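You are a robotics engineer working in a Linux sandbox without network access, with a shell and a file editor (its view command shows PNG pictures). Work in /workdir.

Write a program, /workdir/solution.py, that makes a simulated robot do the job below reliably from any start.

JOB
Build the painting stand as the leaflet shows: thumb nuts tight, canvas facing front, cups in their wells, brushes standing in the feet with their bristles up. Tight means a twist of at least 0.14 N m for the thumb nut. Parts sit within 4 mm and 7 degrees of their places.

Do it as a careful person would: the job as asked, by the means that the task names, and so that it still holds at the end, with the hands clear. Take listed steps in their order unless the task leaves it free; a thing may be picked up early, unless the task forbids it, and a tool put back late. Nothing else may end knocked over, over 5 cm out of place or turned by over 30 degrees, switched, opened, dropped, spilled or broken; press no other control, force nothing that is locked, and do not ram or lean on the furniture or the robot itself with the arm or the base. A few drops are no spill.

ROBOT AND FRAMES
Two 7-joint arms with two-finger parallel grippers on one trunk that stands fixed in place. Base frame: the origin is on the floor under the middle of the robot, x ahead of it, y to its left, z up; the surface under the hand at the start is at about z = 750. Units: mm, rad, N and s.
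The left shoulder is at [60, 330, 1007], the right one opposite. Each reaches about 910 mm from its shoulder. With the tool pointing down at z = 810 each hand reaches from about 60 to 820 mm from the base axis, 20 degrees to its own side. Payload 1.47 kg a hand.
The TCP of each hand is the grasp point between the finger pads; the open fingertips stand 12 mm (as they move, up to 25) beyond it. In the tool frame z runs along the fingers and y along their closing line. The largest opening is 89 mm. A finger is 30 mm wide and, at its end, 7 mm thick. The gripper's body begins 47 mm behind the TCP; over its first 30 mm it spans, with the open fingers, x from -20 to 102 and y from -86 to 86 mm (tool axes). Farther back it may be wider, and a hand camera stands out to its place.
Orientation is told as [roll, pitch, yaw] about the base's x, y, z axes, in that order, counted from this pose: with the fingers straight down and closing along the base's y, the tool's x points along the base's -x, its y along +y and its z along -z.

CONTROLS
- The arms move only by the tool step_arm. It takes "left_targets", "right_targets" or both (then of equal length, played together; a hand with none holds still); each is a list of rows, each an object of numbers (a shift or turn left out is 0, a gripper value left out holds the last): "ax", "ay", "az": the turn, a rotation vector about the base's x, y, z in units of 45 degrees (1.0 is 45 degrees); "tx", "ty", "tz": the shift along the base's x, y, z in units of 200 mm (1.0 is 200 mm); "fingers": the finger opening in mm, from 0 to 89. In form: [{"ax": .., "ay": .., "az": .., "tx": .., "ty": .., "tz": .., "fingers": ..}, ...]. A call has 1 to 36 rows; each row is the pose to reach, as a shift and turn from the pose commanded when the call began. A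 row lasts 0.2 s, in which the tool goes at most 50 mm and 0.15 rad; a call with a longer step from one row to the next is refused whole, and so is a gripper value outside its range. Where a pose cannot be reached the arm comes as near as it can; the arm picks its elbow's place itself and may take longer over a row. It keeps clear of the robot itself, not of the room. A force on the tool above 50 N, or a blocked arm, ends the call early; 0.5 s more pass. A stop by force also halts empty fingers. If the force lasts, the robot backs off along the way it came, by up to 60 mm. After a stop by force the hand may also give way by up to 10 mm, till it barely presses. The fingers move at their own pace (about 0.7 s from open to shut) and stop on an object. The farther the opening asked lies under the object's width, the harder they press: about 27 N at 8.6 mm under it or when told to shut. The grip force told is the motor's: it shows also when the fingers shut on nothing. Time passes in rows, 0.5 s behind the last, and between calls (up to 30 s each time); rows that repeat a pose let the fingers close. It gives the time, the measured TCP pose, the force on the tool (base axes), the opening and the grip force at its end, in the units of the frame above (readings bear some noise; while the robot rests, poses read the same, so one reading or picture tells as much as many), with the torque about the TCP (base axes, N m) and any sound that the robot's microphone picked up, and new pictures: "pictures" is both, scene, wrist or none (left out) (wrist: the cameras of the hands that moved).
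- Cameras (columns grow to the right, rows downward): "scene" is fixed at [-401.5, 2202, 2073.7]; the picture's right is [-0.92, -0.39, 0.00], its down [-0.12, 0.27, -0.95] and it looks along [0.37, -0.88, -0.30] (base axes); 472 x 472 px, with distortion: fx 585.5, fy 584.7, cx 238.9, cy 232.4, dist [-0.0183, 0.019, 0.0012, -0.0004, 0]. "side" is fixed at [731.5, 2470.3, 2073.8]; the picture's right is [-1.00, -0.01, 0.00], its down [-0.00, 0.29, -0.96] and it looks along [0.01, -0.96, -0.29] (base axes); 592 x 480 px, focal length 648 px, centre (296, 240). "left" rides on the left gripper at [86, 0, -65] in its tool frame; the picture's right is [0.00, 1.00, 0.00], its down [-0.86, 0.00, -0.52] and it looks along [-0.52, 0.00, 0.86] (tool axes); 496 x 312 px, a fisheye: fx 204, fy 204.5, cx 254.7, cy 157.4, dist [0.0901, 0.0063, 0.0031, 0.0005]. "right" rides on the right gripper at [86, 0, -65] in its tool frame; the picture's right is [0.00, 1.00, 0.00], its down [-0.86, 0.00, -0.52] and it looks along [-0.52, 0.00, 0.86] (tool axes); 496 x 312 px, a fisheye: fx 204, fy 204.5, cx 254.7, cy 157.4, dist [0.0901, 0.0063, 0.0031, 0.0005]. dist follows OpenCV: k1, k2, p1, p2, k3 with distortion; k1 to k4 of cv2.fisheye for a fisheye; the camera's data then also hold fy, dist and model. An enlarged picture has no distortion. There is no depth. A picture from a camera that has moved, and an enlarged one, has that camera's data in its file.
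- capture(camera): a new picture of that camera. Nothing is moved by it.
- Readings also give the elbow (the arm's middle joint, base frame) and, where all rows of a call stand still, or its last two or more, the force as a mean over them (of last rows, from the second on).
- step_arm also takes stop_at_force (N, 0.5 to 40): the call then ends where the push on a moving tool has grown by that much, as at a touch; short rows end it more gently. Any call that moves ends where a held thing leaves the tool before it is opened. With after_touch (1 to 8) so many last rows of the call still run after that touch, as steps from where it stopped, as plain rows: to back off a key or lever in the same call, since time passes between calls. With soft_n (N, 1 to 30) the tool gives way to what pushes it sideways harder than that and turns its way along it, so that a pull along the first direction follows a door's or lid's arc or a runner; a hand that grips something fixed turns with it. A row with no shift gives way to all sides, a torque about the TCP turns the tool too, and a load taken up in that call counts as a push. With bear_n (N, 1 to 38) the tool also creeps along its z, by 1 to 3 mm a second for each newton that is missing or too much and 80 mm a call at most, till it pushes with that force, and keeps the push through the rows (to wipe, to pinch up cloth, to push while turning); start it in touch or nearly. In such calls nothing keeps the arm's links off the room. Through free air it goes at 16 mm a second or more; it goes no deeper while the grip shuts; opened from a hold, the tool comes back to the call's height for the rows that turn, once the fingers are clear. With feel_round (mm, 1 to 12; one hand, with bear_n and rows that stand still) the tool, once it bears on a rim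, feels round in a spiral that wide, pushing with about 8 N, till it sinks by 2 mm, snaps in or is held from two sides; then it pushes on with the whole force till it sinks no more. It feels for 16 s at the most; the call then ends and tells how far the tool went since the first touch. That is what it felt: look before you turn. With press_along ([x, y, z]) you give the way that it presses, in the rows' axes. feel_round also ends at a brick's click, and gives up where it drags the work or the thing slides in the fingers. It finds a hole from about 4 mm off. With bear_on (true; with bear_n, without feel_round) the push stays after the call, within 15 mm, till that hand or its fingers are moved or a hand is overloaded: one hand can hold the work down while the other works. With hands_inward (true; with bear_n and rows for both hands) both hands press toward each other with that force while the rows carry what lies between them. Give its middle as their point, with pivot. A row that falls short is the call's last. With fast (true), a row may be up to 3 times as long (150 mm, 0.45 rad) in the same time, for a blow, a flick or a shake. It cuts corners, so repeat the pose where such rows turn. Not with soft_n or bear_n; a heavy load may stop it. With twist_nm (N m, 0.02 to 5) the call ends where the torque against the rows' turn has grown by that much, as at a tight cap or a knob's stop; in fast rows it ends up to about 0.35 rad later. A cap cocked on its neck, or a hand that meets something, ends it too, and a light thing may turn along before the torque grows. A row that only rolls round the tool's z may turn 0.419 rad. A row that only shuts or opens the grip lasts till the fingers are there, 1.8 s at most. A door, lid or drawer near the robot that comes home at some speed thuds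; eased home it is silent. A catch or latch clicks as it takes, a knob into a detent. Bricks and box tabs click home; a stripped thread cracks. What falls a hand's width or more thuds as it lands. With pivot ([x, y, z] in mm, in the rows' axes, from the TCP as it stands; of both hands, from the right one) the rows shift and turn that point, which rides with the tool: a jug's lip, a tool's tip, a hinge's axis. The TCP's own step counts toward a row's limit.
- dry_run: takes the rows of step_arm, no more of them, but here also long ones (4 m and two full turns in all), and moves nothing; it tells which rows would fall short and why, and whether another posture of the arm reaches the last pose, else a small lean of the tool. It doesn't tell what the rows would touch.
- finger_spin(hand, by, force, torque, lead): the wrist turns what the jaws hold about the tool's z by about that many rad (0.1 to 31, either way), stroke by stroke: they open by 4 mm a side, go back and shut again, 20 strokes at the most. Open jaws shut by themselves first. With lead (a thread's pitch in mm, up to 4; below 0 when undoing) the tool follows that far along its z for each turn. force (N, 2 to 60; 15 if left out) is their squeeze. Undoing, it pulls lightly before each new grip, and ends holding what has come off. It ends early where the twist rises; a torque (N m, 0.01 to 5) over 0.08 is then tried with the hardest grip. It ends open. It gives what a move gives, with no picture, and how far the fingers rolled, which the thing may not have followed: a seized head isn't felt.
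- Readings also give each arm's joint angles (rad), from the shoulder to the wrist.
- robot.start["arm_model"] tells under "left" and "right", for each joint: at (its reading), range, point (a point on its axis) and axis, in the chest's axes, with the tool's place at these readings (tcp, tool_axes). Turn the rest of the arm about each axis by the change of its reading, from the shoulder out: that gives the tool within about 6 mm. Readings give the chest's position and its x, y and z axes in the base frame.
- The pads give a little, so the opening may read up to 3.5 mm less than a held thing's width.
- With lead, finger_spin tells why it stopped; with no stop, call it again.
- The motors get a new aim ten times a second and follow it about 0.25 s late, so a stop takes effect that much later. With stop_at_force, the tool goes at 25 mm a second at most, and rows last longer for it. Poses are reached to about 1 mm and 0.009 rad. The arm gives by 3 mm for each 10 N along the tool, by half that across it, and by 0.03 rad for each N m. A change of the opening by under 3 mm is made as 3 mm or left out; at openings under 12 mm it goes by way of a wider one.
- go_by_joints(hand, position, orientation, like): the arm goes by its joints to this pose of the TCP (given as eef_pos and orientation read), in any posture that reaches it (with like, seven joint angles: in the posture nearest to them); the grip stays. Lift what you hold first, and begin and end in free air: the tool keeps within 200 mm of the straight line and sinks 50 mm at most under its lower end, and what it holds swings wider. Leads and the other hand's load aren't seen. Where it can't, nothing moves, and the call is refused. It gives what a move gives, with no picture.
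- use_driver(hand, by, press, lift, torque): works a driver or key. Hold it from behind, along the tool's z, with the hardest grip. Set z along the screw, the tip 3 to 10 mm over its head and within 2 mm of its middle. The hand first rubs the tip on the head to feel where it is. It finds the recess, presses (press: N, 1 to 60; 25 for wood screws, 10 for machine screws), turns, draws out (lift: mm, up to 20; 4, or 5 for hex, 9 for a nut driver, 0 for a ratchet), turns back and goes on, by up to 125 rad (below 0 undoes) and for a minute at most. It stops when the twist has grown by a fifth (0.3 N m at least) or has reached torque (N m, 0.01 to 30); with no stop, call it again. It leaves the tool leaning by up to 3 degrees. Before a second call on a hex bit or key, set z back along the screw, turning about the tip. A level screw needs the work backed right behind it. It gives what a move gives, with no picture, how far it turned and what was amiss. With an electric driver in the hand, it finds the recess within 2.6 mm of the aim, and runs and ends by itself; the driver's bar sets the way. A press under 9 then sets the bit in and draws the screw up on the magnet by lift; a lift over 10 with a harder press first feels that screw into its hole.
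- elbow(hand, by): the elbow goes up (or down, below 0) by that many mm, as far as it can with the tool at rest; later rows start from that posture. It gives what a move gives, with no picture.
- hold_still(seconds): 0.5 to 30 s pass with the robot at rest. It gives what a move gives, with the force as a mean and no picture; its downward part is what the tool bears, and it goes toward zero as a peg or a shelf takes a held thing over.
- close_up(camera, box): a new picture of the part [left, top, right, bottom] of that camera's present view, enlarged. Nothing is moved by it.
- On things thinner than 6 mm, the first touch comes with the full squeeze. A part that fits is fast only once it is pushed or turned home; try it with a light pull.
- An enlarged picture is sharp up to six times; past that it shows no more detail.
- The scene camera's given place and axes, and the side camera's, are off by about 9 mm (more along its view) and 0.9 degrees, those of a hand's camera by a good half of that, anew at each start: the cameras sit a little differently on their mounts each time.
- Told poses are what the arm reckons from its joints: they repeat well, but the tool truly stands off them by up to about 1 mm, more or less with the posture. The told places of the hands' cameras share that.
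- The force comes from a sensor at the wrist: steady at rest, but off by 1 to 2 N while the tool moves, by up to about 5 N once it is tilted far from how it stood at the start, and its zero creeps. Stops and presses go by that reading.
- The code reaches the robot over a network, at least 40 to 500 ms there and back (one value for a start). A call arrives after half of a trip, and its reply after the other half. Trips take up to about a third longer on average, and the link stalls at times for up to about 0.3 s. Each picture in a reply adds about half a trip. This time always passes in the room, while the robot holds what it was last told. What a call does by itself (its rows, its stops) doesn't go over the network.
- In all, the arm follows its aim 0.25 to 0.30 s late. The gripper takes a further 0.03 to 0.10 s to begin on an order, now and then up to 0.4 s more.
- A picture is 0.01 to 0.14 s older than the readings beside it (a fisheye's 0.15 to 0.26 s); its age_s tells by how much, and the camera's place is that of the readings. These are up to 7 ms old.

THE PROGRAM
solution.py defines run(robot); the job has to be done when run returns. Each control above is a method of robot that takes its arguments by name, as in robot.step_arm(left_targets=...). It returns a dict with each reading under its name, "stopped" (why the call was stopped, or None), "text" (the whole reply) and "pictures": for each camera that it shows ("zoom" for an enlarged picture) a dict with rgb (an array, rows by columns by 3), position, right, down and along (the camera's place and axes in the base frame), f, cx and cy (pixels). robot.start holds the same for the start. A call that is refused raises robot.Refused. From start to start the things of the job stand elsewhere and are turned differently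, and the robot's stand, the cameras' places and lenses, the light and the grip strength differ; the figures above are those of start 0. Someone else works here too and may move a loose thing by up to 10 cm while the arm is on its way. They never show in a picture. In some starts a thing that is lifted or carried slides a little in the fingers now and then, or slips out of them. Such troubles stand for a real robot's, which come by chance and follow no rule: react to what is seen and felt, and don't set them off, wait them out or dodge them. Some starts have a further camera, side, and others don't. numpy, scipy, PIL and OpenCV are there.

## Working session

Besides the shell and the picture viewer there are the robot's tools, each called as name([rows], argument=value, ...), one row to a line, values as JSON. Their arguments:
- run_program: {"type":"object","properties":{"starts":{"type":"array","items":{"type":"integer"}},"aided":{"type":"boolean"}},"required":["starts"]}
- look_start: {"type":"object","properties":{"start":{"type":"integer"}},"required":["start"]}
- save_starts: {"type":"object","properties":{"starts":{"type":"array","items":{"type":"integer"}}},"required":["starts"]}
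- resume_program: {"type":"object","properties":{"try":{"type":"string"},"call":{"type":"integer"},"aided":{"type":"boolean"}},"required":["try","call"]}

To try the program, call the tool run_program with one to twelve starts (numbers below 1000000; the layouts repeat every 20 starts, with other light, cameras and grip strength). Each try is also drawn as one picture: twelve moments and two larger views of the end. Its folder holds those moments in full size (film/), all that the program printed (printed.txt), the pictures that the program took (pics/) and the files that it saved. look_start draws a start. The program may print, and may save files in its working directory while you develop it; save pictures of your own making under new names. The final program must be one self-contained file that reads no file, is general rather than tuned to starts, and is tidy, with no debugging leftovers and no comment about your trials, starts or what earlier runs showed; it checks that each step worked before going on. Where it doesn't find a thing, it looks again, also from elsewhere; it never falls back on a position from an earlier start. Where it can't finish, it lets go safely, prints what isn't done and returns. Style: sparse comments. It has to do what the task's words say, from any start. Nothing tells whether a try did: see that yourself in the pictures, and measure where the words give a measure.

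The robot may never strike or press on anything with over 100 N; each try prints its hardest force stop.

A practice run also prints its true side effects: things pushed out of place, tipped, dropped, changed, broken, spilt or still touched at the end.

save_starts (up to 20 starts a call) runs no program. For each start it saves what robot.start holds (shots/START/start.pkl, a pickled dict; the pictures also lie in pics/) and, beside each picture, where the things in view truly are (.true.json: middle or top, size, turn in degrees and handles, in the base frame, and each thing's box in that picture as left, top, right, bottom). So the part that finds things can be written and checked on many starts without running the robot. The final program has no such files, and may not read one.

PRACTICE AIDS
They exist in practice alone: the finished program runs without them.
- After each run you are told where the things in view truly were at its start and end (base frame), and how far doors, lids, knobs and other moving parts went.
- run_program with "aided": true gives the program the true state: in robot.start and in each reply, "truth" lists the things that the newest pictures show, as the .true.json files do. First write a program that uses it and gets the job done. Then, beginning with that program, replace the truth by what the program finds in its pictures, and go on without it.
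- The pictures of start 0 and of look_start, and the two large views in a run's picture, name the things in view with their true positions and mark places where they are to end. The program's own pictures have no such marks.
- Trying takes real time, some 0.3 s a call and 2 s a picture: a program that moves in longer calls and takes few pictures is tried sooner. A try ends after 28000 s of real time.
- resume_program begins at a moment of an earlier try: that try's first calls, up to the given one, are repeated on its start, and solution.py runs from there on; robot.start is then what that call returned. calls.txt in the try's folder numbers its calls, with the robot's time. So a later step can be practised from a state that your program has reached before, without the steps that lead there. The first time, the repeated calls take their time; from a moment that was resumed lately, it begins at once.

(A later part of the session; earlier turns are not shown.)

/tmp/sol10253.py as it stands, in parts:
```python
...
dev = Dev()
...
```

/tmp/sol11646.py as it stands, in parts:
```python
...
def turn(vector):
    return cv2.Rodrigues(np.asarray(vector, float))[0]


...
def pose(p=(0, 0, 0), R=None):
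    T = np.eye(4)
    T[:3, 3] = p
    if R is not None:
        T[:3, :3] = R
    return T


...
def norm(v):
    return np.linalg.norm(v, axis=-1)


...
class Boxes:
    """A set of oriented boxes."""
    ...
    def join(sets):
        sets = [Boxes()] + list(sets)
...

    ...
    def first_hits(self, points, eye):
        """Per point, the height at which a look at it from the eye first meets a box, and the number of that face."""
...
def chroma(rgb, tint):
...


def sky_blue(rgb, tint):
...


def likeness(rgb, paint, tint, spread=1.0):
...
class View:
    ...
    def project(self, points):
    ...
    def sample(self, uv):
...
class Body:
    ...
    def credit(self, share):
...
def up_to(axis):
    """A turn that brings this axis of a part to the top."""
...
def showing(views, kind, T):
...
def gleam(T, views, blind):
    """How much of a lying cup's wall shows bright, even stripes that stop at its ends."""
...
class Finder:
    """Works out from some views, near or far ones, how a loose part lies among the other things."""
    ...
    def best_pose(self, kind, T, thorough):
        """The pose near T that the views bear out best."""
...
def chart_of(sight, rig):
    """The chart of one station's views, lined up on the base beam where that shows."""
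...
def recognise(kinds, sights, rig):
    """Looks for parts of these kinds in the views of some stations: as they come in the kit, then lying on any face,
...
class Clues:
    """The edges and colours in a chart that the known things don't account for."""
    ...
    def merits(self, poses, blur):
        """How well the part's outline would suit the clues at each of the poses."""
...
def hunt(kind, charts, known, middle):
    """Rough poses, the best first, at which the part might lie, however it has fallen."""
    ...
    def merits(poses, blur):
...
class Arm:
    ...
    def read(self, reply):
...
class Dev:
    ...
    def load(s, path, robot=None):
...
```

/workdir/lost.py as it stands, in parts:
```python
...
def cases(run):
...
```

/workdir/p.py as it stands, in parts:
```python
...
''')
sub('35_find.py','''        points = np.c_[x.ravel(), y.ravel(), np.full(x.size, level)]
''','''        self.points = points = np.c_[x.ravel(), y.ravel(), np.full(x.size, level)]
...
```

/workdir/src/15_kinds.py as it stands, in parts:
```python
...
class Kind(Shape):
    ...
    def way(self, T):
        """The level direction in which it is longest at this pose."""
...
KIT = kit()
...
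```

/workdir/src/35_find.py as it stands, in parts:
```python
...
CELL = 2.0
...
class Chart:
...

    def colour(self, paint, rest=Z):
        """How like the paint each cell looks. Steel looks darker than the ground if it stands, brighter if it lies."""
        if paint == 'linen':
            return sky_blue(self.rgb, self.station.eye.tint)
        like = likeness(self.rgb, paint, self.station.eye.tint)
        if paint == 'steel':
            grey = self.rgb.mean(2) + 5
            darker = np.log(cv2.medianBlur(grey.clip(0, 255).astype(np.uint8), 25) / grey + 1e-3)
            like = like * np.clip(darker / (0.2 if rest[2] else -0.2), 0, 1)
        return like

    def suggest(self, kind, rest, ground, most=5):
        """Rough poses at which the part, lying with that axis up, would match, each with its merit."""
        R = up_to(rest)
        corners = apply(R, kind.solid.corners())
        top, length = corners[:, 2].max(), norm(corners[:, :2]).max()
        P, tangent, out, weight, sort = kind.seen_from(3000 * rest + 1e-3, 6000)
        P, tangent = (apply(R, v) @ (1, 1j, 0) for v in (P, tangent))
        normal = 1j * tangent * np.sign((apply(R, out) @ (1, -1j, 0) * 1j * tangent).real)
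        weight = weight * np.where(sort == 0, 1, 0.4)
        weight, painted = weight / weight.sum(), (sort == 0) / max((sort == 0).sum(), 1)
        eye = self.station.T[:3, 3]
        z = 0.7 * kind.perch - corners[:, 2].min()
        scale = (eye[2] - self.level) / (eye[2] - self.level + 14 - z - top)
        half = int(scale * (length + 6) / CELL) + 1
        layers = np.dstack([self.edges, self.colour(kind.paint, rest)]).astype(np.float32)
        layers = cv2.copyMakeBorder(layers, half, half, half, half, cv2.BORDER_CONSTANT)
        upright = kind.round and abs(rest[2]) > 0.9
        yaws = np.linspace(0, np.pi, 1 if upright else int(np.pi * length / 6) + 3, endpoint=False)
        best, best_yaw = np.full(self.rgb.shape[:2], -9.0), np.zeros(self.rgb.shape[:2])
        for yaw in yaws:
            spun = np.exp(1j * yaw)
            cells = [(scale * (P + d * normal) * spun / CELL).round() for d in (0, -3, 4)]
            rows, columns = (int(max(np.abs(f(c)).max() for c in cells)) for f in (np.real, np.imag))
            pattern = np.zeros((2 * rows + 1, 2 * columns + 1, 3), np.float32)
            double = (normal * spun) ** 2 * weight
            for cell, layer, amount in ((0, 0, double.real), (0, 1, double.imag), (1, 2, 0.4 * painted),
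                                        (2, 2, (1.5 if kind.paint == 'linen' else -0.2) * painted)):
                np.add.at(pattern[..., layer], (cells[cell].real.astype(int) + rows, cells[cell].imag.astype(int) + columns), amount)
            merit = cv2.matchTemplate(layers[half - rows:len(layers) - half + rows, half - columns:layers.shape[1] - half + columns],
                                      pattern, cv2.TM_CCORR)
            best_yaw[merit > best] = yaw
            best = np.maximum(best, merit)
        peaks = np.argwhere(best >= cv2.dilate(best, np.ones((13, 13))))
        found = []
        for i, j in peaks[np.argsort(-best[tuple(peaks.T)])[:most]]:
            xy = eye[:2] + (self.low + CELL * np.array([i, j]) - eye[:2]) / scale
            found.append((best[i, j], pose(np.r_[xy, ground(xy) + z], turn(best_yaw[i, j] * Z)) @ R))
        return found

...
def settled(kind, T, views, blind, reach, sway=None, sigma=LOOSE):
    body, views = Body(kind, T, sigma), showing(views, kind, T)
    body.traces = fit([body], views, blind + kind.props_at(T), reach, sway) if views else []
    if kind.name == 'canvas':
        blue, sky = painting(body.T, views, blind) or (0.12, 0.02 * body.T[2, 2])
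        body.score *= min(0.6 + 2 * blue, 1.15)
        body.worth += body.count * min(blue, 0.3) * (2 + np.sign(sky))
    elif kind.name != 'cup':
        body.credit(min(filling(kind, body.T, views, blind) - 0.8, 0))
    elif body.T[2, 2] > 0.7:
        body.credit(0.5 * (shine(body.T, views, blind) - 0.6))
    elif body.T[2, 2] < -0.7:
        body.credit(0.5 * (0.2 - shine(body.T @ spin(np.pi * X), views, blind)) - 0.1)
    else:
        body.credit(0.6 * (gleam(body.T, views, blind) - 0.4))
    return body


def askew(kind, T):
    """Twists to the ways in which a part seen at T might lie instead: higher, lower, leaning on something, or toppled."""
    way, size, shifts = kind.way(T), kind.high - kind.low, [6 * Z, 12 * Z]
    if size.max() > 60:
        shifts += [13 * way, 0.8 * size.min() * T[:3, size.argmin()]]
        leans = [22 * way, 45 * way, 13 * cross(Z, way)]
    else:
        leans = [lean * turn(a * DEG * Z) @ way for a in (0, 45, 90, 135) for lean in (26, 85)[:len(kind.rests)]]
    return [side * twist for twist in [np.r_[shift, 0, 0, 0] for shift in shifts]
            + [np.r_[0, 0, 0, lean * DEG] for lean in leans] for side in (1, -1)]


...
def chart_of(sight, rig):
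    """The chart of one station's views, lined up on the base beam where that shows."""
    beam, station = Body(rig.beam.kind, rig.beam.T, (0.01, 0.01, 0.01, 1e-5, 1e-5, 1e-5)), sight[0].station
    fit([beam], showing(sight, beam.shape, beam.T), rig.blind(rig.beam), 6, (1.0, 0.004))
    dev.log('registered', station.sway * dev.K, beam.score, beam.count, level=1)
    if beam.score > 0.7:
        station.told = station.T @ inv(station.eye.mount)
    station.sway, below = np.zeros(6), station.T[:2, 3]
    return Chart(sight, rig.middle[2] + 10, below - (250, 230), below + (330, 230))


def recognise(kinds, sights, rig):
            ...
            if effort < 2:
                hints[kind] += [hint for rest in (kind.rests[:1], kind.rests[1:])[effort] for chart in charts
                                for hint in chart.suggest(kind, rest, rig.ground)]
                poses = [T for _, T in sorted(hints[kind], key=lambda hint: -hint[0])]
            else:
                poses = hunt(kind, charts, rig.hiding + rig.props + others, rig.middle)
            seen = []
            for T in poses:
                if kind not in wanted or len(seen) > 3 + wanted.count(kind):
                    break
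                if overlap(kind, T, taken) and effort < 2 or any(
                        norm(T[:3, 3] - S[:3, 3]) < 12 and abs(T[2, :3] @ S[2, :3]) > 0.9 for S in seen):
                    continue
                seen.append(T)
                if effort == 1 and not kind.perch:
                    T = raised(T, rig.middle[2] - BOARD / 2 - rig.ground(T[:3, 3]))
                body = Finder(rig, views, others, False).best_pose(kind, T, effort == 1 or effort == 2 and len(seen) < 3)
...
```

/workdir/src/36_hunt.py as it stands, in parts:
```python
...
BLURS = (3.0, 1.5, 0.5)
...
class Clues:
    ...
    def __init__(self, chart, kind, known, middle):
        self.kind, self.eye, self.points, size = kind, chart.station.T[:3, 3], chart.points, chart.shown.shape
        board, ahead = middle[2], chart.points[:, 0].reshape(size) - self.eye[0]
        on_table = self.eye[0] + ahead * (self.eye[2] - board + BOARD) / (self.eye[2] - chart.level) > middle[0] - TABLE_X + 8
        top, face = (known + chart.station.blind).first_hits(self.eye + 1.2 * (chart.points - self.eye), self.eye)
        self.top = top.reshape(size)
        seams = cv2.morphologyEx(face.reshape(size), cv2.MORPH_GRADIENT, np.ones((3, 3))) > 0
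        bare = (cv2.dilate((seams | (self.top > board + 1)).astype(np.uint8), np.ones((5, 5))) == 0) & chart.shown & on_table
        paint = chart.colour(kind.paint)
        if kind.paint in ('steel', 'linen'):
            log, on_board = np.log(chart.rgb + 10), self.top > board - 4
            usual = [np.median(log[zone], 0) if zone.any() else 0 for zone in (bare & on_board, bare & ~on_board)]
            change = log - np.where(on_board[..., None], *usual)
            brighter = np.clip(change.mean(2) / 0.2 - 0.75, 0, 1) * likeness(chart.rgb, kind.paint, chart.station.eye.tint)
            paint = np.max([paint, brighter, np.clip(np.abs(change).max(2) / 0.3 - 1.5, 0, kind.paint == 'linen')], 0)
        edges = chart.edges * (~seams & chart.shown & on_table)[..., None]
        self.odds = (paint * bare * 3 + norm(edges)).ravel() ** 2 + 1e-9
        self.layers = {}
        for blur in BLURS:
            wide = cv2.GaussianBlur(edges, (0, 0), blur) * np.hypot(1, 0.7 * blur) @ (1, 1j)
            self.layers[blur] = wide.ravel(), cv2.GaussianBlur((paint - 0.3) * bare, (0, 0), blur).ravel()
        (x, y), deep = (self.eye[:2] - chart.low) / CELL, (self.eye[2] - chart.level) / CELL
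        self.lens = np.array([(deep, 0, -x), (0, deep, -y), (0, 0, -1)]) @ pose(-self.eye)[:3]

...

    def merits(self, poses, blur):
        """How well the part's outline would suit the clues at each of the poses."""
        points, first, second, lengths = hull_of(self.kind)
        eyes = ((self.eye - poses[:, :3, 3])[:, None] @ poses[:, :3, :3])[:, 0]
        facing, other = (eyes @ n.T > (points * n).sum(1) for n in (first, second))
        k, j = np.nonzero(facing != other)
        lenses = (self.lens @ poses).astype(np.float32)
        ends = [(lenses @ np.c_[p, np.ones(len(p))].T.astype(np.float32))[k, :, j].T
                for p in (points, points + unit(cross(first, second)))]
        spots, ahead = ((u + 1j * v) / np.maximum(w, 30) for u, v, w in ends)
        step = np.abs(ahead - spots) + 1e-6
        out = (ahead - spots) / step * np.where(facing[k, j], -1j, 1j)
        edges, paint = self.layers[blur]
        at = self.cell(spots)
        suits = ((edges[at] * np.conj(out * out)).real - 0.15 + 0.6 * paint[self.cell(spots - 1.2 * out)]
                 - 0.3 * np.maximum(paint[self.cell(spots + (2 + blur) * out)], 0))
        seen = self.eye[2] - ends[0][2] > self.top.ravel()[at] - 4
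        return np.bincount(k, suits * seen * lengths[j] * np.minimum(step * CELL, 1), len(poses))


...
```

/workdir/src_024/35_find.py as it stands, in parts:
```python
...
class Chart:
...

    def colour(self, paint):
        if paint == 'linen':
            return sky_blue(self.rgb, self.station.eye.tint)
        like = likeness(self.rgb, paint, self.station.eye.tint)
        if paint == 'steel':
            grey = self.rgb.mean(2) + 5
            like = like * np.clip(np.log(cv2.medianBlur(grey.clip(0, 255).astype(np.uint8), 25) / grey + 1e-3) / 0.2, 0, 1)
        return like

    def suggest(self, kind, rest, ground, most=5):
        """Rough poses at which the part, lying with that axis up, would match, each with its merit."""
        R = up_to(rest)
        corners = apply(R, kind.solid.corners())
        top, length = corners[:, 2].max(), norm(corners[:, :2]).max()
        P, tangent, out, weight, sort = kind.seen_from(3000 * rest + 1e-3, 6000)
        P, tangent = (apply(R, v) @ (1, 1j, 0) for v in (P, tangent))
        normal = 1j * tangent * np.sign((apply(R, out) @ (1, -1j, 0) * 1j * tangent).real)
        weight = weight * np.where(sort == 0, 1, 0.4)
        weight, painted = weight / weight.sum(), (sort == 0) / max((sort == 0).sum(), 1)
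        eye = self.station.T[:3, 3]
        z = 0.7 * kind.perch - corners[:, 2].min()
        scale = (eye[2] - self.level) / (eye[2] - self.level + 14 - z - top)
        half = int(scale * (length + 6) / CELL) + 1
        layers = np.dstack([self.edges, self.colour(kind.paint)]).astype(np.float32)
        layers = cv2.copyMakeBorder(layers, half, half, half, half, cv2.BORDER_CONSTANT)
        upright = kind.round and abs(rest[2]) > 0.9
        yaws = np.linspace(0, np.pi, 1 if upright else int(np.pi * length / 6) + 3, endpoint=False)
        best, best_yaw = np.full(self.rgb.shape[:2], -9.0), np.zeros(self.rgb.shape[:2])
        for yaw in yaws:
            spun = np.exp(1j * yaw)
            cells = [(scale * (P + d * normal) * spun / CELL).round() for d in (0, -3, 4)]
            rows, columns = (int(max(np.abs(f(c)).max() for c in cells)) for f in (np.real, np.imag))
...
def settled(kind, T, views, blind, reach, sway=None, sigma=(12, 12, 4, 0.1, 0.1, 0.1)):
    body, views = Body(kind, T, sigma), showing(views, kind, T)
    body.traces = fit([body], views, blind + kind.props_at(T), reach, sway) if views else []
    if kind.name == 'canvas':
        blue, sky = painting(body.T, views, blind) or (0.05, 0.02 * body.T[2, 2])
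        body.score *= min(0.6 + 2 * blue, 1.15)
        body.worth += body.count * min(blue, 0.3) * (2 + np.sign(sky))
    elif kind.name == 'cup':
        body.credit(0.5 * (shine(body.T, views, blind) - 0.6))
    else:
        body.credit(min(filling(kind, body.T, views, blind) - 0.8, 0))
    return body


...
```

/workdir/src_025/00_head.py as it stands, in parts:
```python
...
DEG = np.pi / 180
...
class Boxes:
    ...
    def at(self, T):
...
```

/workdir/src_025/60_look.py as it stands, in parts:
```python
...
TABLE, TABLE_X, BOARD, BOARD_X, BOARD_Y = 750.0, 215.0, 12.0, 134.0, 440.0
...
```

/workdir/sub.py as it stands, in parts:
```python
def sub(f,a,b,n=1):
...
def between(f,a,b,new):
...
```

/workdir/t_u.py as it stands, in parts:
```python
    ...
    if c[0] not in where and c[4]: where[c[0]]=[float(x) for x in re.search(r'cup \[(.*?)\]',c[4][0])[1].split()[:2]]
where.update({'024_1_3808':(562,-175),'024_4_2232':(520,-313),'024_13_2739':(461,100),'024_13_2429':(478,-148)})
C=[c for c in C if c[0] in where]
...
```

```bash
cd /workdir; cat > t_p.py <<'E'
exec(open('/workdir/lost.py').read().split("if __name__")[0])
C={c[0]:c for c in cases(25)}
for name,spot,yaw in (('025_1_1481',(694,-273,765),-20),('025_17_1126',(712,-349,765),25),('025_19_1196',(637,-184,765),90)):
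  for f in C[name][3][:2]:
    rig,sights=dev.load(f); views=sum(sights,[]); charts=[chart_of(s,rig) for s in sights if s]
    others=Boxes.join(p.kind.opaque.at(p.T) for p in rig.parts)
    T=pose(spot,turn(yaw*DEG*Z))@up_to(X)
    b=Finder(rig,views,others,False).best_pose(KIT['cup'],T,True)
    print(name,b.T[:3,3],b.T[:3,2],b.score,'gleam',gleam(b.T,showing(views,KIT['cup'],b.T),rig.hiding+others))
    cl=[Clues(ch,KIT['cup'],rig.hiding+rig.props+others,rig.middle) for ch in charts]
    print('   merit',[[round(float(c.merits(b.T[None],bl)[0]),2) for c in cl] for bl in BLURS])
    dev.verbose=1; hunt(KIT['cup'],charts,rig.hiding+rig.props+others,rig.middle); dev.verbose=0
    v=showing(views,KIT['cup'],b.T)[0]; rgb=v.sample(v.project(b.T[:3,3]+[(0,0,15),(0,8,12),(0,-8,12),(0,40,-15)])[None])[0]; print('   ',rgb.round().tolist(),np.array(chroma(rgb,v.station.eye.tint)).T.round(2).tolist())
E
python3 t_p.py
```

```text
025_1_1481 [ 692.95 -272.95  763.91] [ 0.93 -0.37  0.  ] 0.5156524225800219 gleam 0.15757937153382356
   merit [[0.06, 0.03], [0.06, 0.02], [0.05, 0.02]]
[0 0s c5] hunt cup [ 709. -200.  774.] 0.17 [ 711. -166.  767.] 0.17 [ 703. -171.  783.] 0.15 [ 688. -193.  819.] 0.14 [653. -31. 900.] 0.12 [ 719. -193.  852.] 0.11
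    [[135.0, 118.0, 94.0], [184.0, 162.0, 138.0], [134.0, 121.0, 104.0], [148.0, 135.0, 119.0]] [[0.1, 0.16], [0.09, 0.09], [0.07, 0.08], [0.06, 0.06]]
025_1_1481 [ 693.86 -272.85  763.89] [ 0.93 -0.37  0.  ] 0.6000142074646136 gleam 0.15789191485466195
   merit [[0.06, 0.03, -0.09, -0.07, 0.05, 0.02], [0.06, 0.02, -0.09, -0.07, 0.06, -0.0], [0.06, 0.02, -0.09, -0.07, 0.05, -0.0]]
[0 0s c19] hunt cup [ 702. -203.  787.] 0.27 [699.  18. 790.] 0.27 [704.  22. 780.] 0.26 [694.  12. 803.] 0.24 [ 701. -171.  787.] 0.24 [700. 125. 790.] 0.23
    [[135.0, 118.0, 94.0], [184.0, 162.0, 138.0], [134.0, 121.0, 105.0], [148.0, 135.0, 119.0]] [[0.1, 0.15], [0.09, 0.09], [0.07, 0.08], [0.06, 0.06]]
025_17_1126 [ 712.23 -348.4   764.69] [-0.93 -0.37  0.  ] 0.6280319892336079 gleam 0.36700794413960897
   merit [[0.05, 0.05], [0.05, 0.05], [0.04, 0.04]]
[0 0s c23] hunt cup [ 724. -122.  799.] 0.16 [ 702. -242.  781.] 0.16 [ 713. -348.  756.] 0.15 [ 711. -208.  766.] 0.14 [ 703. -209.  782.] 0.14 [725. -20. 798.] 0.13
    [[108.0, 104.0, 92.0], [154.0, 158.0, 157.0], [125.0, 124.0, 111.0], [139.0, 142.0, 133.0]] [[0.13, 0.15], [0.06, 0.04], [0.1, 0.14], [0.07, 0.1]]
025_17_1126 [ 711.59 -348.53  764.68] [ 0.93  0.37 -0.  ] 0.6758530964649964 gleam 0.2619467726278606
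   merit [[0.05, 0.05, -0.03, -0.06, 0.05, 0.05], [0.05, 0.05, -0.03, -0.06, 0.05, 0.06], [0.03, 0.04, -0.03, -0.06, 0.04, 0.06]]
[0 0s c37] hunt cup [ 724. -122.  799.] 0.26 [641. 263. 756.] 0.22 [ 714. -347.  756.] 0.21 [726. -20. 796.] 0.20 [ 700. -243.  786.] 0.20 [ 710. -207.  768.] 0.17
    [[109.0, 105.0, 93.0], [156.0, 161.0, 160.0], [124.0, 122.0, 110.0], [139.0, 142.0, 133.0]] [[0.13, 0.15], [0.06, 0.04], [0.1, 0.14], [0.07, 0.1]]
025_19_1196 [ 637.64 -181.29  764.57] [-0.03 -1.    0.  ] 0.7418103428694498 gleam 0.3455014328579106
   merit [[0.05, 0.08], [0.06, 0.06], [0.05, 0.05]]
[0 0s c42] hunt cup [ 640. -184.  767.] 0.20 [ 703. -250.  805.] 0.15 [ 678. -130.  801.] 0.14 [ 600. -493.  765.] 0.14 [ 601. -350.  760.] 0.14 [666.  43. 875.] 0.13
    [[106.0, 97.0, 90.0], [108.0, 101.0, 95.0], [107.0, 99.0, 93.0], [126.0, 120.0, 116.0]] [[0.09, 0.09], [0.07, 0.08], [0.08, 0.08], [0.05, 0.06]]
025_19_1196 [ 637.53 -182.05  764.58] [-0.02 -1.    0.  ] 0.7661224516025937 gleam 0.38103893418012297
   merit [[0.06, 0.08, 0.06, 0.0, 0.04, -0.03], [0.06, 0.06, 0.05, -0.02, 0.04, -0.05], [0.05, 0.05, 0.06, -0.04, 0.04, -0.07]]
[0 0s c58] hunt cup [ 703. -250.  808.] 0.21 [ 640. -183.  764.] 0.17 [ 689. -123.  778.] 0.15 [ 681. -286.  762.] 0.14 [ 603. -513.  740.] 0.12 [676.  52. 748.] 0.12
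    [[109.0, 101.0, 94.0], [110.0, 101.0, 94.0], [107.0, 99.0, 92.0], [122.0, 117.0, 111.0]] [[0.08, 0.1], [0.09, 0.09], [0.08, 0.09], [0.04, 0.07]]
```

```bash
cd /workdir; cat > e.py <<'E'
from sub import *
between('36_hunt.py', "        board, ahead = middle[2]", "        self.odds =", """        top, face = (known + chart.station.blind).first_hits(self.eye + 1.2 * (chart.points - self.eye), self.eye)
        self.top, board, tint = top.reshape(size), middle[2], chart.station.eye.tint
        ahead = self.eye[0] - middle[0] + (chart.points[:, 0].reshape(size) - self.eye[0]) * (self.eye[2] - self.top) / (self.eye[2] - chart.level)
        printed = (ahead > BOARD_X + 20) & (self.top > board - 8) & (kind.high.max() < 30)
        seams = cv2.morphologyEx(face.reshape(size), cv2.MORPH_GRADIENT, np.ones((3, 3))) > 0
        useful = chart.shown & (ahead > 8 - TABLE_X) & ~printed
        bare = (cv2.dilate((seams | (self.top > board + 1)).astype(np.uint8), np.ones((5, 5))) == 0) & useful
        paint = chart.colour(kind.paint)
        if kind.paint in ('steel', 'linen'):
            log, on_board = np.log(chart.rgb + 10), self.top > board - 4
            usual = [np.median(log[zone], 0) if zone.any() else 0 for zone in (bare & on_board, bare & ~on_board)]
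            change, grey = log - np.where(on_board[..., None], *usual), log.mean(2)
            rough = cv2.GaussianBlur(np.abs(grey - cv2.GaussianBlur(grey, (0, 0), 2)), (0, 0), 1.5) * ~on_board
            odd = np.maximum(change.mean(2) / 0.2 - 0.75, rough / 0.025 - 0.6).clip(0, 1) * likeness(chart.rgb, kind.paint, tint)
            paint = np.max([paint, odd, np.clip(np.abs(change).max(2) / 0.3 - 1.5, 0, kind.paint == 'linen')], 0)
        edges = chart.edges * (~seams & useful)[..., None]
""")
sub('35_find.py', """        leans = [lean * turn(a * DEG * Z) @ way for a in (0, 45, 90, 135) for lean in (26, 85)[:len(kind.rests)]]""",
"""        ways = [turn(a * DEG * Z) @ way for a in (0, 45, 90, 135)]
        shifts += [15 * way for way in ways]
        leans = [lean * way for way in ways for lean in (26, 85)[:len(kind.rests)]]""")
sub('35_find.py', """    else:
        body.credit(0.6 * (gleam(body.T, views, blind) - 0.4))
    return body""", """    elif views and norm(views[0].station.T[:3, 3] - T[:3, 3]) > 280:
        body.credit(0.6 * (gleam(body.T, views, blind) - 0.3))
    return body""")
E
PYTHONPATH=. python3 e.py; python3 t_p.py | grep -v "^    \[\["; grep -n "def between" sub.py -A8
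```

```text
025_1_1481 [ 692.95 -272.95  763.91] [ 0.93 -0.37  0.  ] 0.5756524225800219 gleam 0.1581033493242158
   merit [[0.09, 0.1], [0.08, 0.08], [0.07, 0.08]]
[0 0s c5] hunt cup [664. -63. 801.] 0.24 [669. -13. 787.] 0.24 [664.  61. 802.] 0.21 [669. 148. 788.] 0.20 [670. 106. 785.] 0.19 [682.  -5. 756.] 0.19
025_1_1481 [ 693.86 -272.85  763.89] [ 0.93 -0.37  0.  ] 0.6600556090082516 gleam 0.15784209389106657
   merit [[0.09, 0.1, -0.06, -0.07, 0.1, 0.09], [0.09, 0.09, -0.08, -0.09, 0.09, 0.08], [0.08, 0.08, -0.08, -0.08, 0.07, 0.07]]
[0 0s c20] hunt cup [683. -49. 754.] 0.56 [682.  -3. 756.] 0.56 [670. 155. 785.] 0.54 [669.  56. 787.] 0.52 [671.  94. 783.] 0.50 [669. 127. 788.] 0.46
025_17_1126 [ 712.23 -348.4   764.69] [-0.93 -0.37  0.  ] 0.688031989233608 gleam 0.3692150912882635
   merit [[0.12, 0.09], [0.1, 0.09], [0.08, 0.07]]
[0 0s c24] hunt cup [665. -63. 815.] 0.24 [675. -59. 785.] 0.21 [ 712. -347.  756.] 0.20 [679. -59. 776.] 0.19 [696. -98. 747.] 0.17 [ 683. -257.  752.] 0.17
025_17_1126 [ 711.59 -348.53  764.68] [ 0.93  0.37 -0.  ] 0.7358530964649963 gleam 0.25602189041246415
   merit [[0.12, 0.09, -0.02, -0.06, 0.1, 0.09], [0.1, 0.09, -0.02, -0.05, 0.09, 0.1], [0.07, 0.07, -0.02, -0.05, 0.07, 0.1]]
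[0 0s c38] hunt cup [ 683. -254.  752.] 0.41 [687. -95. 750.] 0.38 [ 715. -347.  755.] 0.37 [ 671. -216.  785.] 0.34 [686. -54. 753.] 0.33 [ 685. -159.  752.] 0.28
025_19_1196 [ 637.64 -181.29  764.57] [-0.03 -1.    0.  ] 0.801781404805344 gleam 0.3477837362014732
   merit [[0.12, 0.16], [0.13, 0.13], [0.11, 0.11]]
[0 0s c43] hunt cup [ 641. -184.  770.] 0.31 [623. -58. 797.] 0.15 [630. -57. 777.] 0.14 [632. -97. 773.] 0.14 [628. -98. 786.] 0.14 [ 600. -326.  768.] 0.13
025_19_1196 [ 637.53 -182.05  764.58] [-0.02 -1.    0.  ] 0.8261154006079453 gleam 0.381104302846052
   merit [[0.13, 0.15, 0.11, 0.02, 0.11, -0.0], [0.13, 0.12, 0.1, -0.01, 0.12, -0.02], [0.11, 0.1, 0.1, -0.03, 0.12, -0.02]]
[0 0s c58] hunt cup [ 639. -183.  767.] 0.42 [635. -55. 757.] 0.38 [332. 340. 766.] 0.27 [ 633. -217.  770.] 0.25 [620. 100. 798.] 0.24 [628.  49. 777.] 0.23
4:def between(f,a,b,new):
5-    s=open('/workdir/src/'+f).read(); i=s.index(a); j=s.index(b,i+1) if b else len(s)
6-    open('/workdir/src/'+f,'w').write(s[:i]+new+s[j:])
```

```bash
cd /workdir; cat > e.py <<'E'
from sub import *
between('36_hunt.py', "            change, grey = log", "            paint = np.max([paint, odd", """            change = log - np.where(on_board[..., None], *usual)
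            odd = np.clip(change.mean(2) / 0.2 - 0.75, 0, 1) * likeness(chart.rgb, kind.paint, tint)
""")
between('35_find.py', "    def colour(self, paint, rest=Z):", "    def suggest(", '''    def colour(self, paint):
        """How like the paint each cell looks. Steel looks darker than the ground around it."""
        if paint == 'linen':
            return sky_blue(self.rgb, self.station.eye.tint)
        like = likeness(self.rgb, paint, self.station.eye.tint)
        if paint == 'steel':
            grey = self.rgb.mean(2) + 5
            like = like * np.clip(np.log(cv2.medianBlur(grey.clip(0, 255).astype(np.uint8), 25) / grey + 1e-3) / 0.2, 0, 1)
        return like

    def stripe(self, yaw):
        """How much each cell looks like the middle of the bright stripe on a cup that lies that way."""
        log = cv2.GaussianBlur(np.log(self.rgb.mean(2) + 10), (0, 0), 0.7)
        steps = np.array([-9, 0, 9, -20, 20, *(along + side for along in (-6, 6) for side in (-10j, 10j))]) * np.exp(1j * yaw) / CELL
        wall, rest = np.split(np.array([np.roll(log, (round(s.real), round(s.imag)), (0, 1)) for s in steps]), [3])
        return np.minimum(wall.min(0) - rest.max(0), 0.3) * likeness(self.rgb, 'steel', self.station.eye.tint, 1.5) * self.shown

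''')
sub('35_find.py', "self.colour(kind.paint, rest)", "self.colour(kind.paint)")
sub('35_find.py', """            best_yaw[merit > best] = yaw""", """            if kind.name == 'cup' and not upright:
                merit = 3 * self.stripe(yaw)
            best_yaw[merit > best] = yaw""")
E
PYTHONPATH=. python3 e.py; cat > t_p.py <<'E'
exec(open('/workdir/lost.py').read().split("if __name__")[0])
C={c[0]:c for c in cases(25)+cases(24)}
print(up_to(X)[:3,2])
for name,spot in (('025_1_1481',(694,-273)),('025_17_1126',(712,-349)),('025_19_1196',(637,-184)),('025_18_1194',(409,-145)),('025_18_1303',(411,-158)),('024_1_3808',(562,-175)),('024_4_2232',(520,-313)),('024_13_2429',(478,-148)),('025_13_2077',(586,-282))):
    rig,sights=dev.load(C[name][3][0]); charts=[chart_of(s,rig) for s in sights if s]
    H=sorted([h for ch in charts for h in ch.suggest(KIT['cup'],X,rig.ground)],key=lambda h:-h[0])
    print(name,*['%s%s %.2f'%('*'*int(norm(T[:2,3]-spot)<14),T[:2,3].round().astype(int),m) for m,T in H[:7]])
E
python3 t_p.py
```

```text
[-1.  0.  0.]
025_1_1481 [395  32] 0.90 [ 746 -196] 0.90 [634 -68] 0.89 [ 794 -142] 0.83 *[ 688 -263] 0.69 [ 620 -268] 0.60 [ 620 -291] 0.58
025_17_1126 [ 699 -331] 0.90 [ 399 -177] 0.90 [847 -23] 0.90 [399  44] 0.90 [ 634 -117] 0.87 [713  78] 0.64 *[ 702 -341] 0.47
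025_19_1196 [823   6] 0.90 [ 586 -114] 0.89 *[ 629 -186] 0.83 [ 739 -192] 0.69 *[ 626 -178] 0.67 [804   1] 0.59 [651  52] 0.55
025_18_1194 *[ 405 -141] 0.90 [ 182 -299] 0.90 [ 182 -316] 0.90 [533 -24] 0.90 [184 220] 0.90 [183 -38] 0.90 [184 234] 0.90
025_18_1303 *[ 405 -153] 0.90 *[ 413 -148] 0.90 [534 -17] 0.76 [179 127] 0.64 [700 -17] 0.55 [700 -35] 0.55 [ 518 -244] 0.48
024_1_3808 *[ 552 -180] 0.90 [631 -74] 0.89 [411 -74] 0.73 [555 180] 0.70 [ 617 -275] 0.65 [621 180] 0.60 [692 114] 0.56
024_4_2232 *[ 518 -306] 0.90 *[ 518 -302] 0.90 [ 582 -117] 0.90 [ 739 -200] 0.74 [ 572 -343] 0.63 [ 570 -315] 0.57 [ 737 -225] 0.48
024_13_2429 *[ 476 -144] 0.90 [632 -18] 0.90 [766  64] 0.76 [793 -16] 0.74 *[ 474 -141] 0.62 [799 170] 0.53 [453 -81] 0.42
025_13_2077 *[ 577 -279] 0.90 *[ 581 -273] 0.90 [399  27] 0.90 [397  -5] 0.90 [634 -21] 0.90 [734 -63] 0.79 [ 619 -227] 0.63
```

```bash
cd /workdir; cat > e.py <<'E'
from sub import *
between('35_find.py', "    def colour(self, paint):", "    def suggest(", '''    def colour(self, paint, rest=Z):
        """How like the paint each cell looks. Steel looks darker than the ground if it stands, brighter if it lies."""
        if paint == 'linen':
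            return sky_blue(self.rgb, self.station.eye.tint)
        like = likeness(self.rgb, paint, self.station.eye.tint)
        if paint == 'steel':
            grey = self.rgb.mean(2) + 5
            darker = np.log(cv2.medianBlur(grey.clip(0, 255).astype(np.uint8), 25) / grey + 1e-3)
            like = like * np.clip(darker / (0.2 if rest[2] else -0.2), 0, 1)
        return like

    def stripes(self):
        """How much each cell looks like the middle of the bright stripe on a lying cup."""
        log, best = cv2.GaussianBlur(np.log(self.rgb.mean(2) + 10), (0, 0), 0.7), 0
        for yaw in np.arange(0, 180, 15) * DEG:
            steps = np.array([-9, 0, 9, -20, 20, 6 + 10j, 6 - 10j, -6 + 10j, -6 - 10j]) * np.exp(1j * yaw) / CELL
            wall, rest = np.split(np.array([np.roll(log, (round(s.real), round(s.imag)), (0, 1)) for s in steps]), [3])
            best = np.maximum(best, wall.min(0) - rest.max(0))
        return np.clip(best / 0.1 - 0.4, 0, 1) * likeness(self.rgb, 'steel', self.station.eye.tint, 1.5)

''')
sub('35_find.py', "self.colour(kind.paint)]", "self.colour(kind.paint, rest)]")
sub('35_find.py', """            if kind.name == 'cup' and not upright:
                merit = 3 * self.stripe(yaw)
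""", "")
sub('36_hunt.py', """        edges = chart.edges * (~seams""", """        if kind.name == 'cup':
            paint = np.maximum(paint, cv2.dilate(chart.stripes() * bare, cv2.getStructuringElement(cv2.MORPH_ELLIPSE, (17, 17))))
        edges = chart.edges * (~seams""")
E
PYTHONPATH=. python3 e.py; sed -i "s/where.update({/where.update({'024_13_2633':(478,-148),/" t_u.py; (python3 t_u.py a > f1.txt 2>&1 & python3 t_u.py b > f2.txt 2>&1; wait); cat f1.txt f2.txt | grep -v " [01]s rank 0"
```

```text
025_1_1481 2 12s rank 4 up[0.5 0.9 0. ] 0.30/0.02 | others [ 710 -202] 0.56 [712  93] 0.35
025_1_1481 6 28s rank -1  | others [383  15] 0.30 [ 722 -204] 0.29
025_1_1481 9 32s rank -1  | others [383  15] 0.31 [388   1] 0.16
025_18_1064 2 7s rank 0 up[ 0.2 -0.5  0.8] 0.95/0.49 | others [645 -88] 0.78 [ 537 -391] 0.16
024_13_2633 2 10s rank 0 up[0. 1. 0.] 0.60/0.02 | others [684   8] 0.30 [715 -54] 0.33
025_13_2369 2 12s rank -1  | others [716 -36] 0.37 [ 721 -156] 0.36
025_13_2369 6 31s rank -1  | others [385  62] 0.30 [ 665 -156] 0.20
025_13_2369 9 32s rank -1  | others [382  67] 0.34 [ 664 -156] 0.15
025_17_1126 2 9s rank 0 up[-1.  0.  0.] 0.69/0.01 | others [ 719 -205] 0.34 [ 707 -237] 0.32
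025_18_1194 2 12s rank 0 up[-0.  1. -0.] 0.75/0.00 | others [276  45] 0.44 [625 -70] 0.40
025_18_1303 2 16s rank 0 up[1. 0. 0.] 0.87/0.01 | others [626 -70] 0.46 [284  41] 0.44
025_19_1196 2 12s rank 0 up[0. 1. 0.] 0.80/0.02 | others [ 597 -352] 0.13 [ 516 -153] -0.06
024_9_2413 4 0s rank -1  | others
024_13_2429 2 16s rank 0 up[-1.  0. -0.] 0.85/0.06 | others [383  44] 0.49 [384  92] 0.34
```

```bash
cd /workdir; cat > t_p.py <<'E'
exec(open('/workdir/lost.py').read().split("if __name__")[0])
C={c[0]:c for c in cases(25)}
rig,sights=dev.load(C['025_1_1481'][3][0]); charts=[chart_of(s,rig) for s in sights if s]
others=Boxes.join(p.kind.opaque.at(p.T) for p in rig.parts)
cl=[Clues(ch,KIT['cup'],rig.hiding+rig.props+others,rig.middle) for ch in charts]
T=pose((693,-273,764),turn(-21*DEG*Z))@up_to(X)
print('   merit',[[round(float(c.merits(T[None],bl)[0]),2) for c in cl] for bl in BLURS])
g=lambda a:np.repeat(np.clip(a,0,255)[...,None],3,2)
Image.fromarray(np.concatenate([np.concatenate([ch.rgb,g(255*ch.stripes()),g(128+180*c.layers[.5][1].reshape(c.top.shape)),g(255*np.abs(c.layers[.5][0]).reshape(c.top.shape))],1)[::-1] for ch,c in zip(charts,cl)]).astype(np.uint8)).resize((1380,870)).save('v/a.png')
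dev.verbose=1; recognise([KIT['cup']],sights,rig)
E
python3 t_p.py | tail -9
```

```text
   merit [[0.11, 0.04], [0.1, 0.02], [0.09, 0.02]]Traceback (most recent call last):
  File "/workdir/t_p.py", line 9, in <module>
    Image.fromarray(np.concatenate([np.concatenate([ch.rgb,g(255*ch.stripes()),g(128+180*c.layers[.5][1].reshape(c.top.shape)),g(255*np.abs(c.layers[.5][0]).reshape(c.top.shape))],1)[::-1] for ch,c in zip(charts,cl)]).astype(np.uint8)).resize((1380,870)).save('v/a.png')
                    ~~~~~~~~~~~~~~^^^^^^^^^^^^^^^^^^^^^^^^^^^^^^^^^^^^^^^^^^^^^^^^^^^^^^^^^^^^^^^^^^^^^^^^^^^^^^^^^^^^^^^^^^^^^^^^^^^^^^^^^^^^^^^^^^^^^^^^^^^^^^^^^^^^^^^^^^^^^^^^^^^^^^^^^^^^^^^^^^^^^^^^^^^^^^^^^^^^^^^
ValueError: all the input array dimensions except for the concatenation axis must match exactly, but along dimension 1, the array at index 0 has size 920 and the array at index 1 has size 924
```

View /workdir/v/a.png

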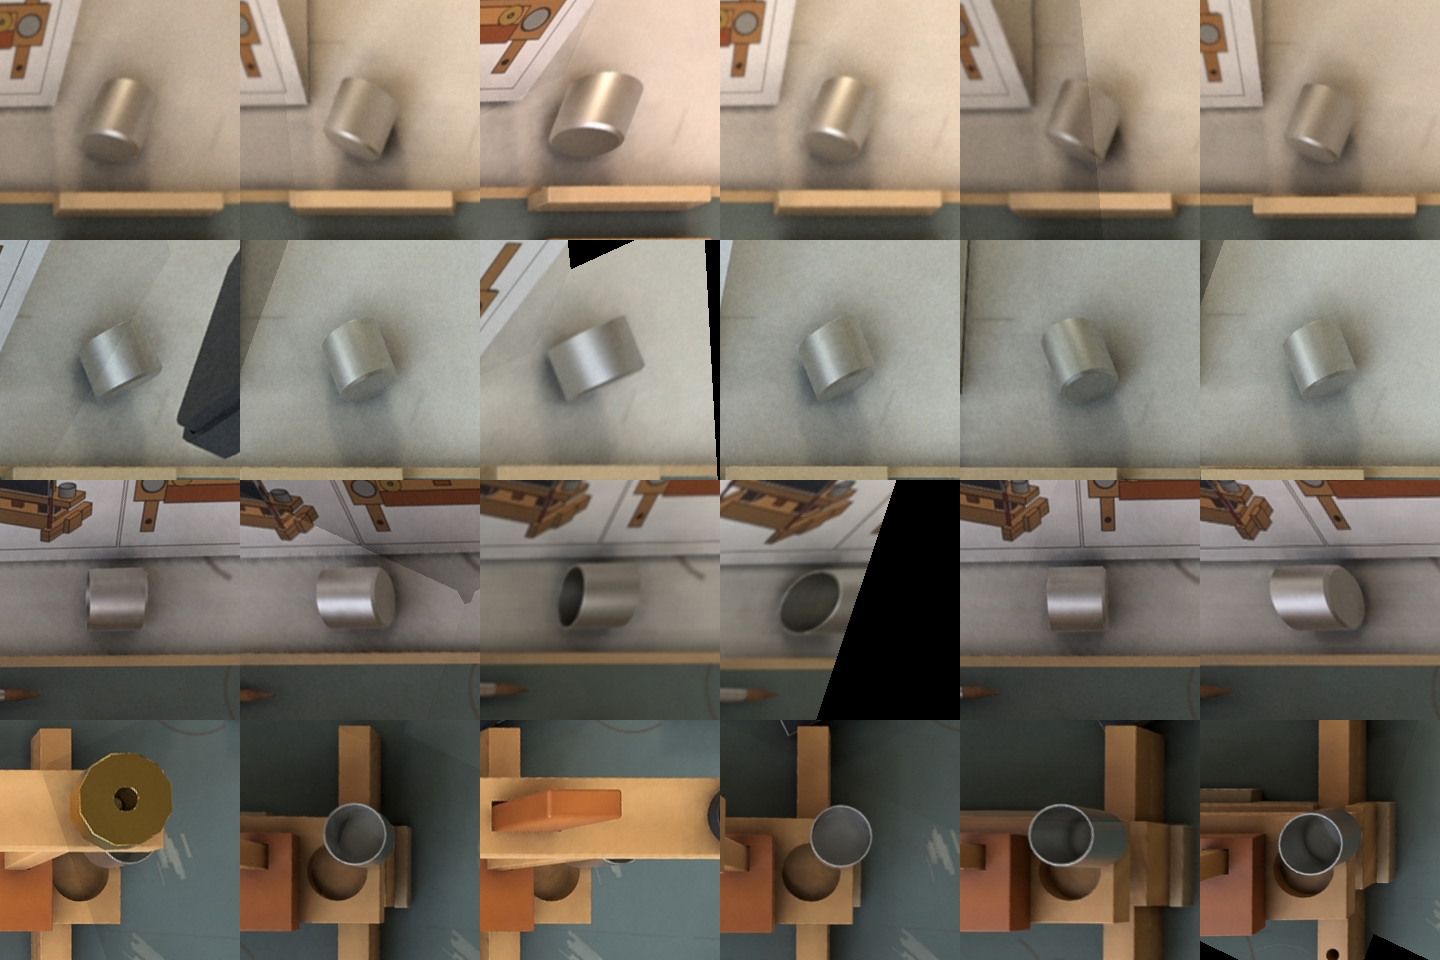

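```bash
cd /workdir; cat > e.py <<'E'
from sub import *
between('35_find.py', "    def stripes(self):", "    def suggest(", '')
sub('36_hunt.py', """        if kind.name == 'cup':
            paint = np.maximum(paint, cv2.dilate(chart.stripes() * bare, cv2.getStructuringElement(cv2.MORPH_ELLIPSE, (17, 17))))
""", "")
sub('36_hunt.py', """        self.layers = {}
""", """        self.chart, self.bare, self.layers = chart, bare, {}
""")
sub('36_hunt.py', """    def merits(self, poses, blur):""", '''    def stripes(self):
        """Poses of a lying cup under the best of the short bright stripes, with their merits."""
        log, yaws, merits = cv2.GaussianBlur(np.log(self.chart.rgb.mean(2) + 10), (0, 0), 0.7), np.arange(0, 180, 15) * DEG, []
        for yaw in yaws:
            steps = np.array([-9, 0, 9, -20, 20, 6 + 10j, 6 - 10j, -6 + 10j, -6 - 10j]) * np.exp(1j * yaw) / CELL
            wall, rest = np.split(np.array([np.roll(log, (round(s.real), round(s.imag)), (0, 1)) for s in steps]), [3])
            merits.append(wall.min(0) - rest.max(0))
        best = np.max(merits, 0) * likeness(self.chart.rgb, 'steel', self.chart.station.eye.tint, 1.5)
        best *= cv2.erode(self.bare.astype(np.uint8), np.ones((3, 3)))
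        for i, j in np.argwhere((best > 0.06) & (best >= cv2.dilate(best, np.ones((13, 13))))):
            ray = self.points.reshape(*best.shape, 3)[i, j] - self.eye
            top = self.eye + ray * (self.top[i, j] + 30 - self.eye[2]) / ray[2]
            yield best[i, j], pose(top - 14 * Z, turn(yaws[np.argmax([m[i, j] for m in merits])] * Z)) @ up_to(X)

    def merits(self, poses, blur):''')
sub('36_hunt.py', """level=1)
    return poses""", """level=1)
    stripes = sorted((s for clue in clues if kind.name == 'cup' for s in clue.stripes()), key=lambda s: -s[0])
    dev.log('stripes', *[f'{T[:3, 3].round()} {m:.2f}' for m, T in stripes[:8]], level=1)
    return [T for _, T in stripes[:3]] + list(poses)""")
sub('35_find.py', "if kind not in wanted or len(seen) > 3 + wanted.count(kind):", "if kind not in wanted or len(seen) > 3 + effort + wanted.count(kind):")
E
PYTHONPATH=. python3 e.py; V=1 python3 t_u.py 025_1_1481 025_17_1126 025_19_1196 024_13_2633 | grep "^02\|stripes" | cut -c1-250
```

```text
[0 0s c10] stripes [ 692. -267.  763.] 0.23 [389.  32. 763.] 0.18 [ 531. -204.  775.] 0.11 [ 530. -220.  775.] 0.10 [ 475. -206.  775.] 0.10 [ 351. -272.  763.] 0.10 [ 473. -192.  775.] 0.09 [ 458. -229.  775.] 0.08
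025_1_1481 2 12s rank 0 up[ 1. -0.  0.] 0.58/0.10 | others [ 710 -202] 0.56 [ 716 -231] 0.34
[0 0s c20] stripes [ 704. -337.  764.] 0.39 [ 706. -341.  764.] 0.14 [ 532. -267.  776.] 0.10 [ 477. -250.  776.] 0.10 [ 476. -235.  776.] 0.09 [ 459. -273.  776.] 0.09 [ 459. -258.  776.] 0.09 [ 535. -248.  776.] 0.08
025_17_1126 2 12s rank 0 up[ 1. -0.  0.] 0.69/0.01 | others [ 645 -352] 0.30 [ 719 -205] 0.34
[0 0s c37] stripes [ 633. -180.  764.] 0.39 [ 629. -179.  764.] 0.26 [ 432. -250.  776.] 0.11 [ 486. -265.  776.] 0.10 [ 425. -244.  776.] 0.09 [ 412. -259.  776.] 0.09 [ 413. -277.  776.] 0.08 [ 483. -250.  776.] 0.07
025_19_1196 2 16s rank 0 up[ 1. -0.  0.] 0.80/0.02 | others [ 431 -252] 0.13 [ 516 -153] -0.06
[0 0s c48] stripes [ 476. -142.  776.] 0.33 [420. 437. 776.] 0.25 [479. 439. 776.] 0.20 [629. 439. 776.] 0.09 [576. 437. 776.] 0.08 [558. 437. 776.] 0.08 [ 535. -154.  776.] 0.08
024_13_2633 2 10s rank 0 up[-0.  1.  0.] 0.60/0.02 | others [715 -54] 0.33 [382 409] 0.22
```

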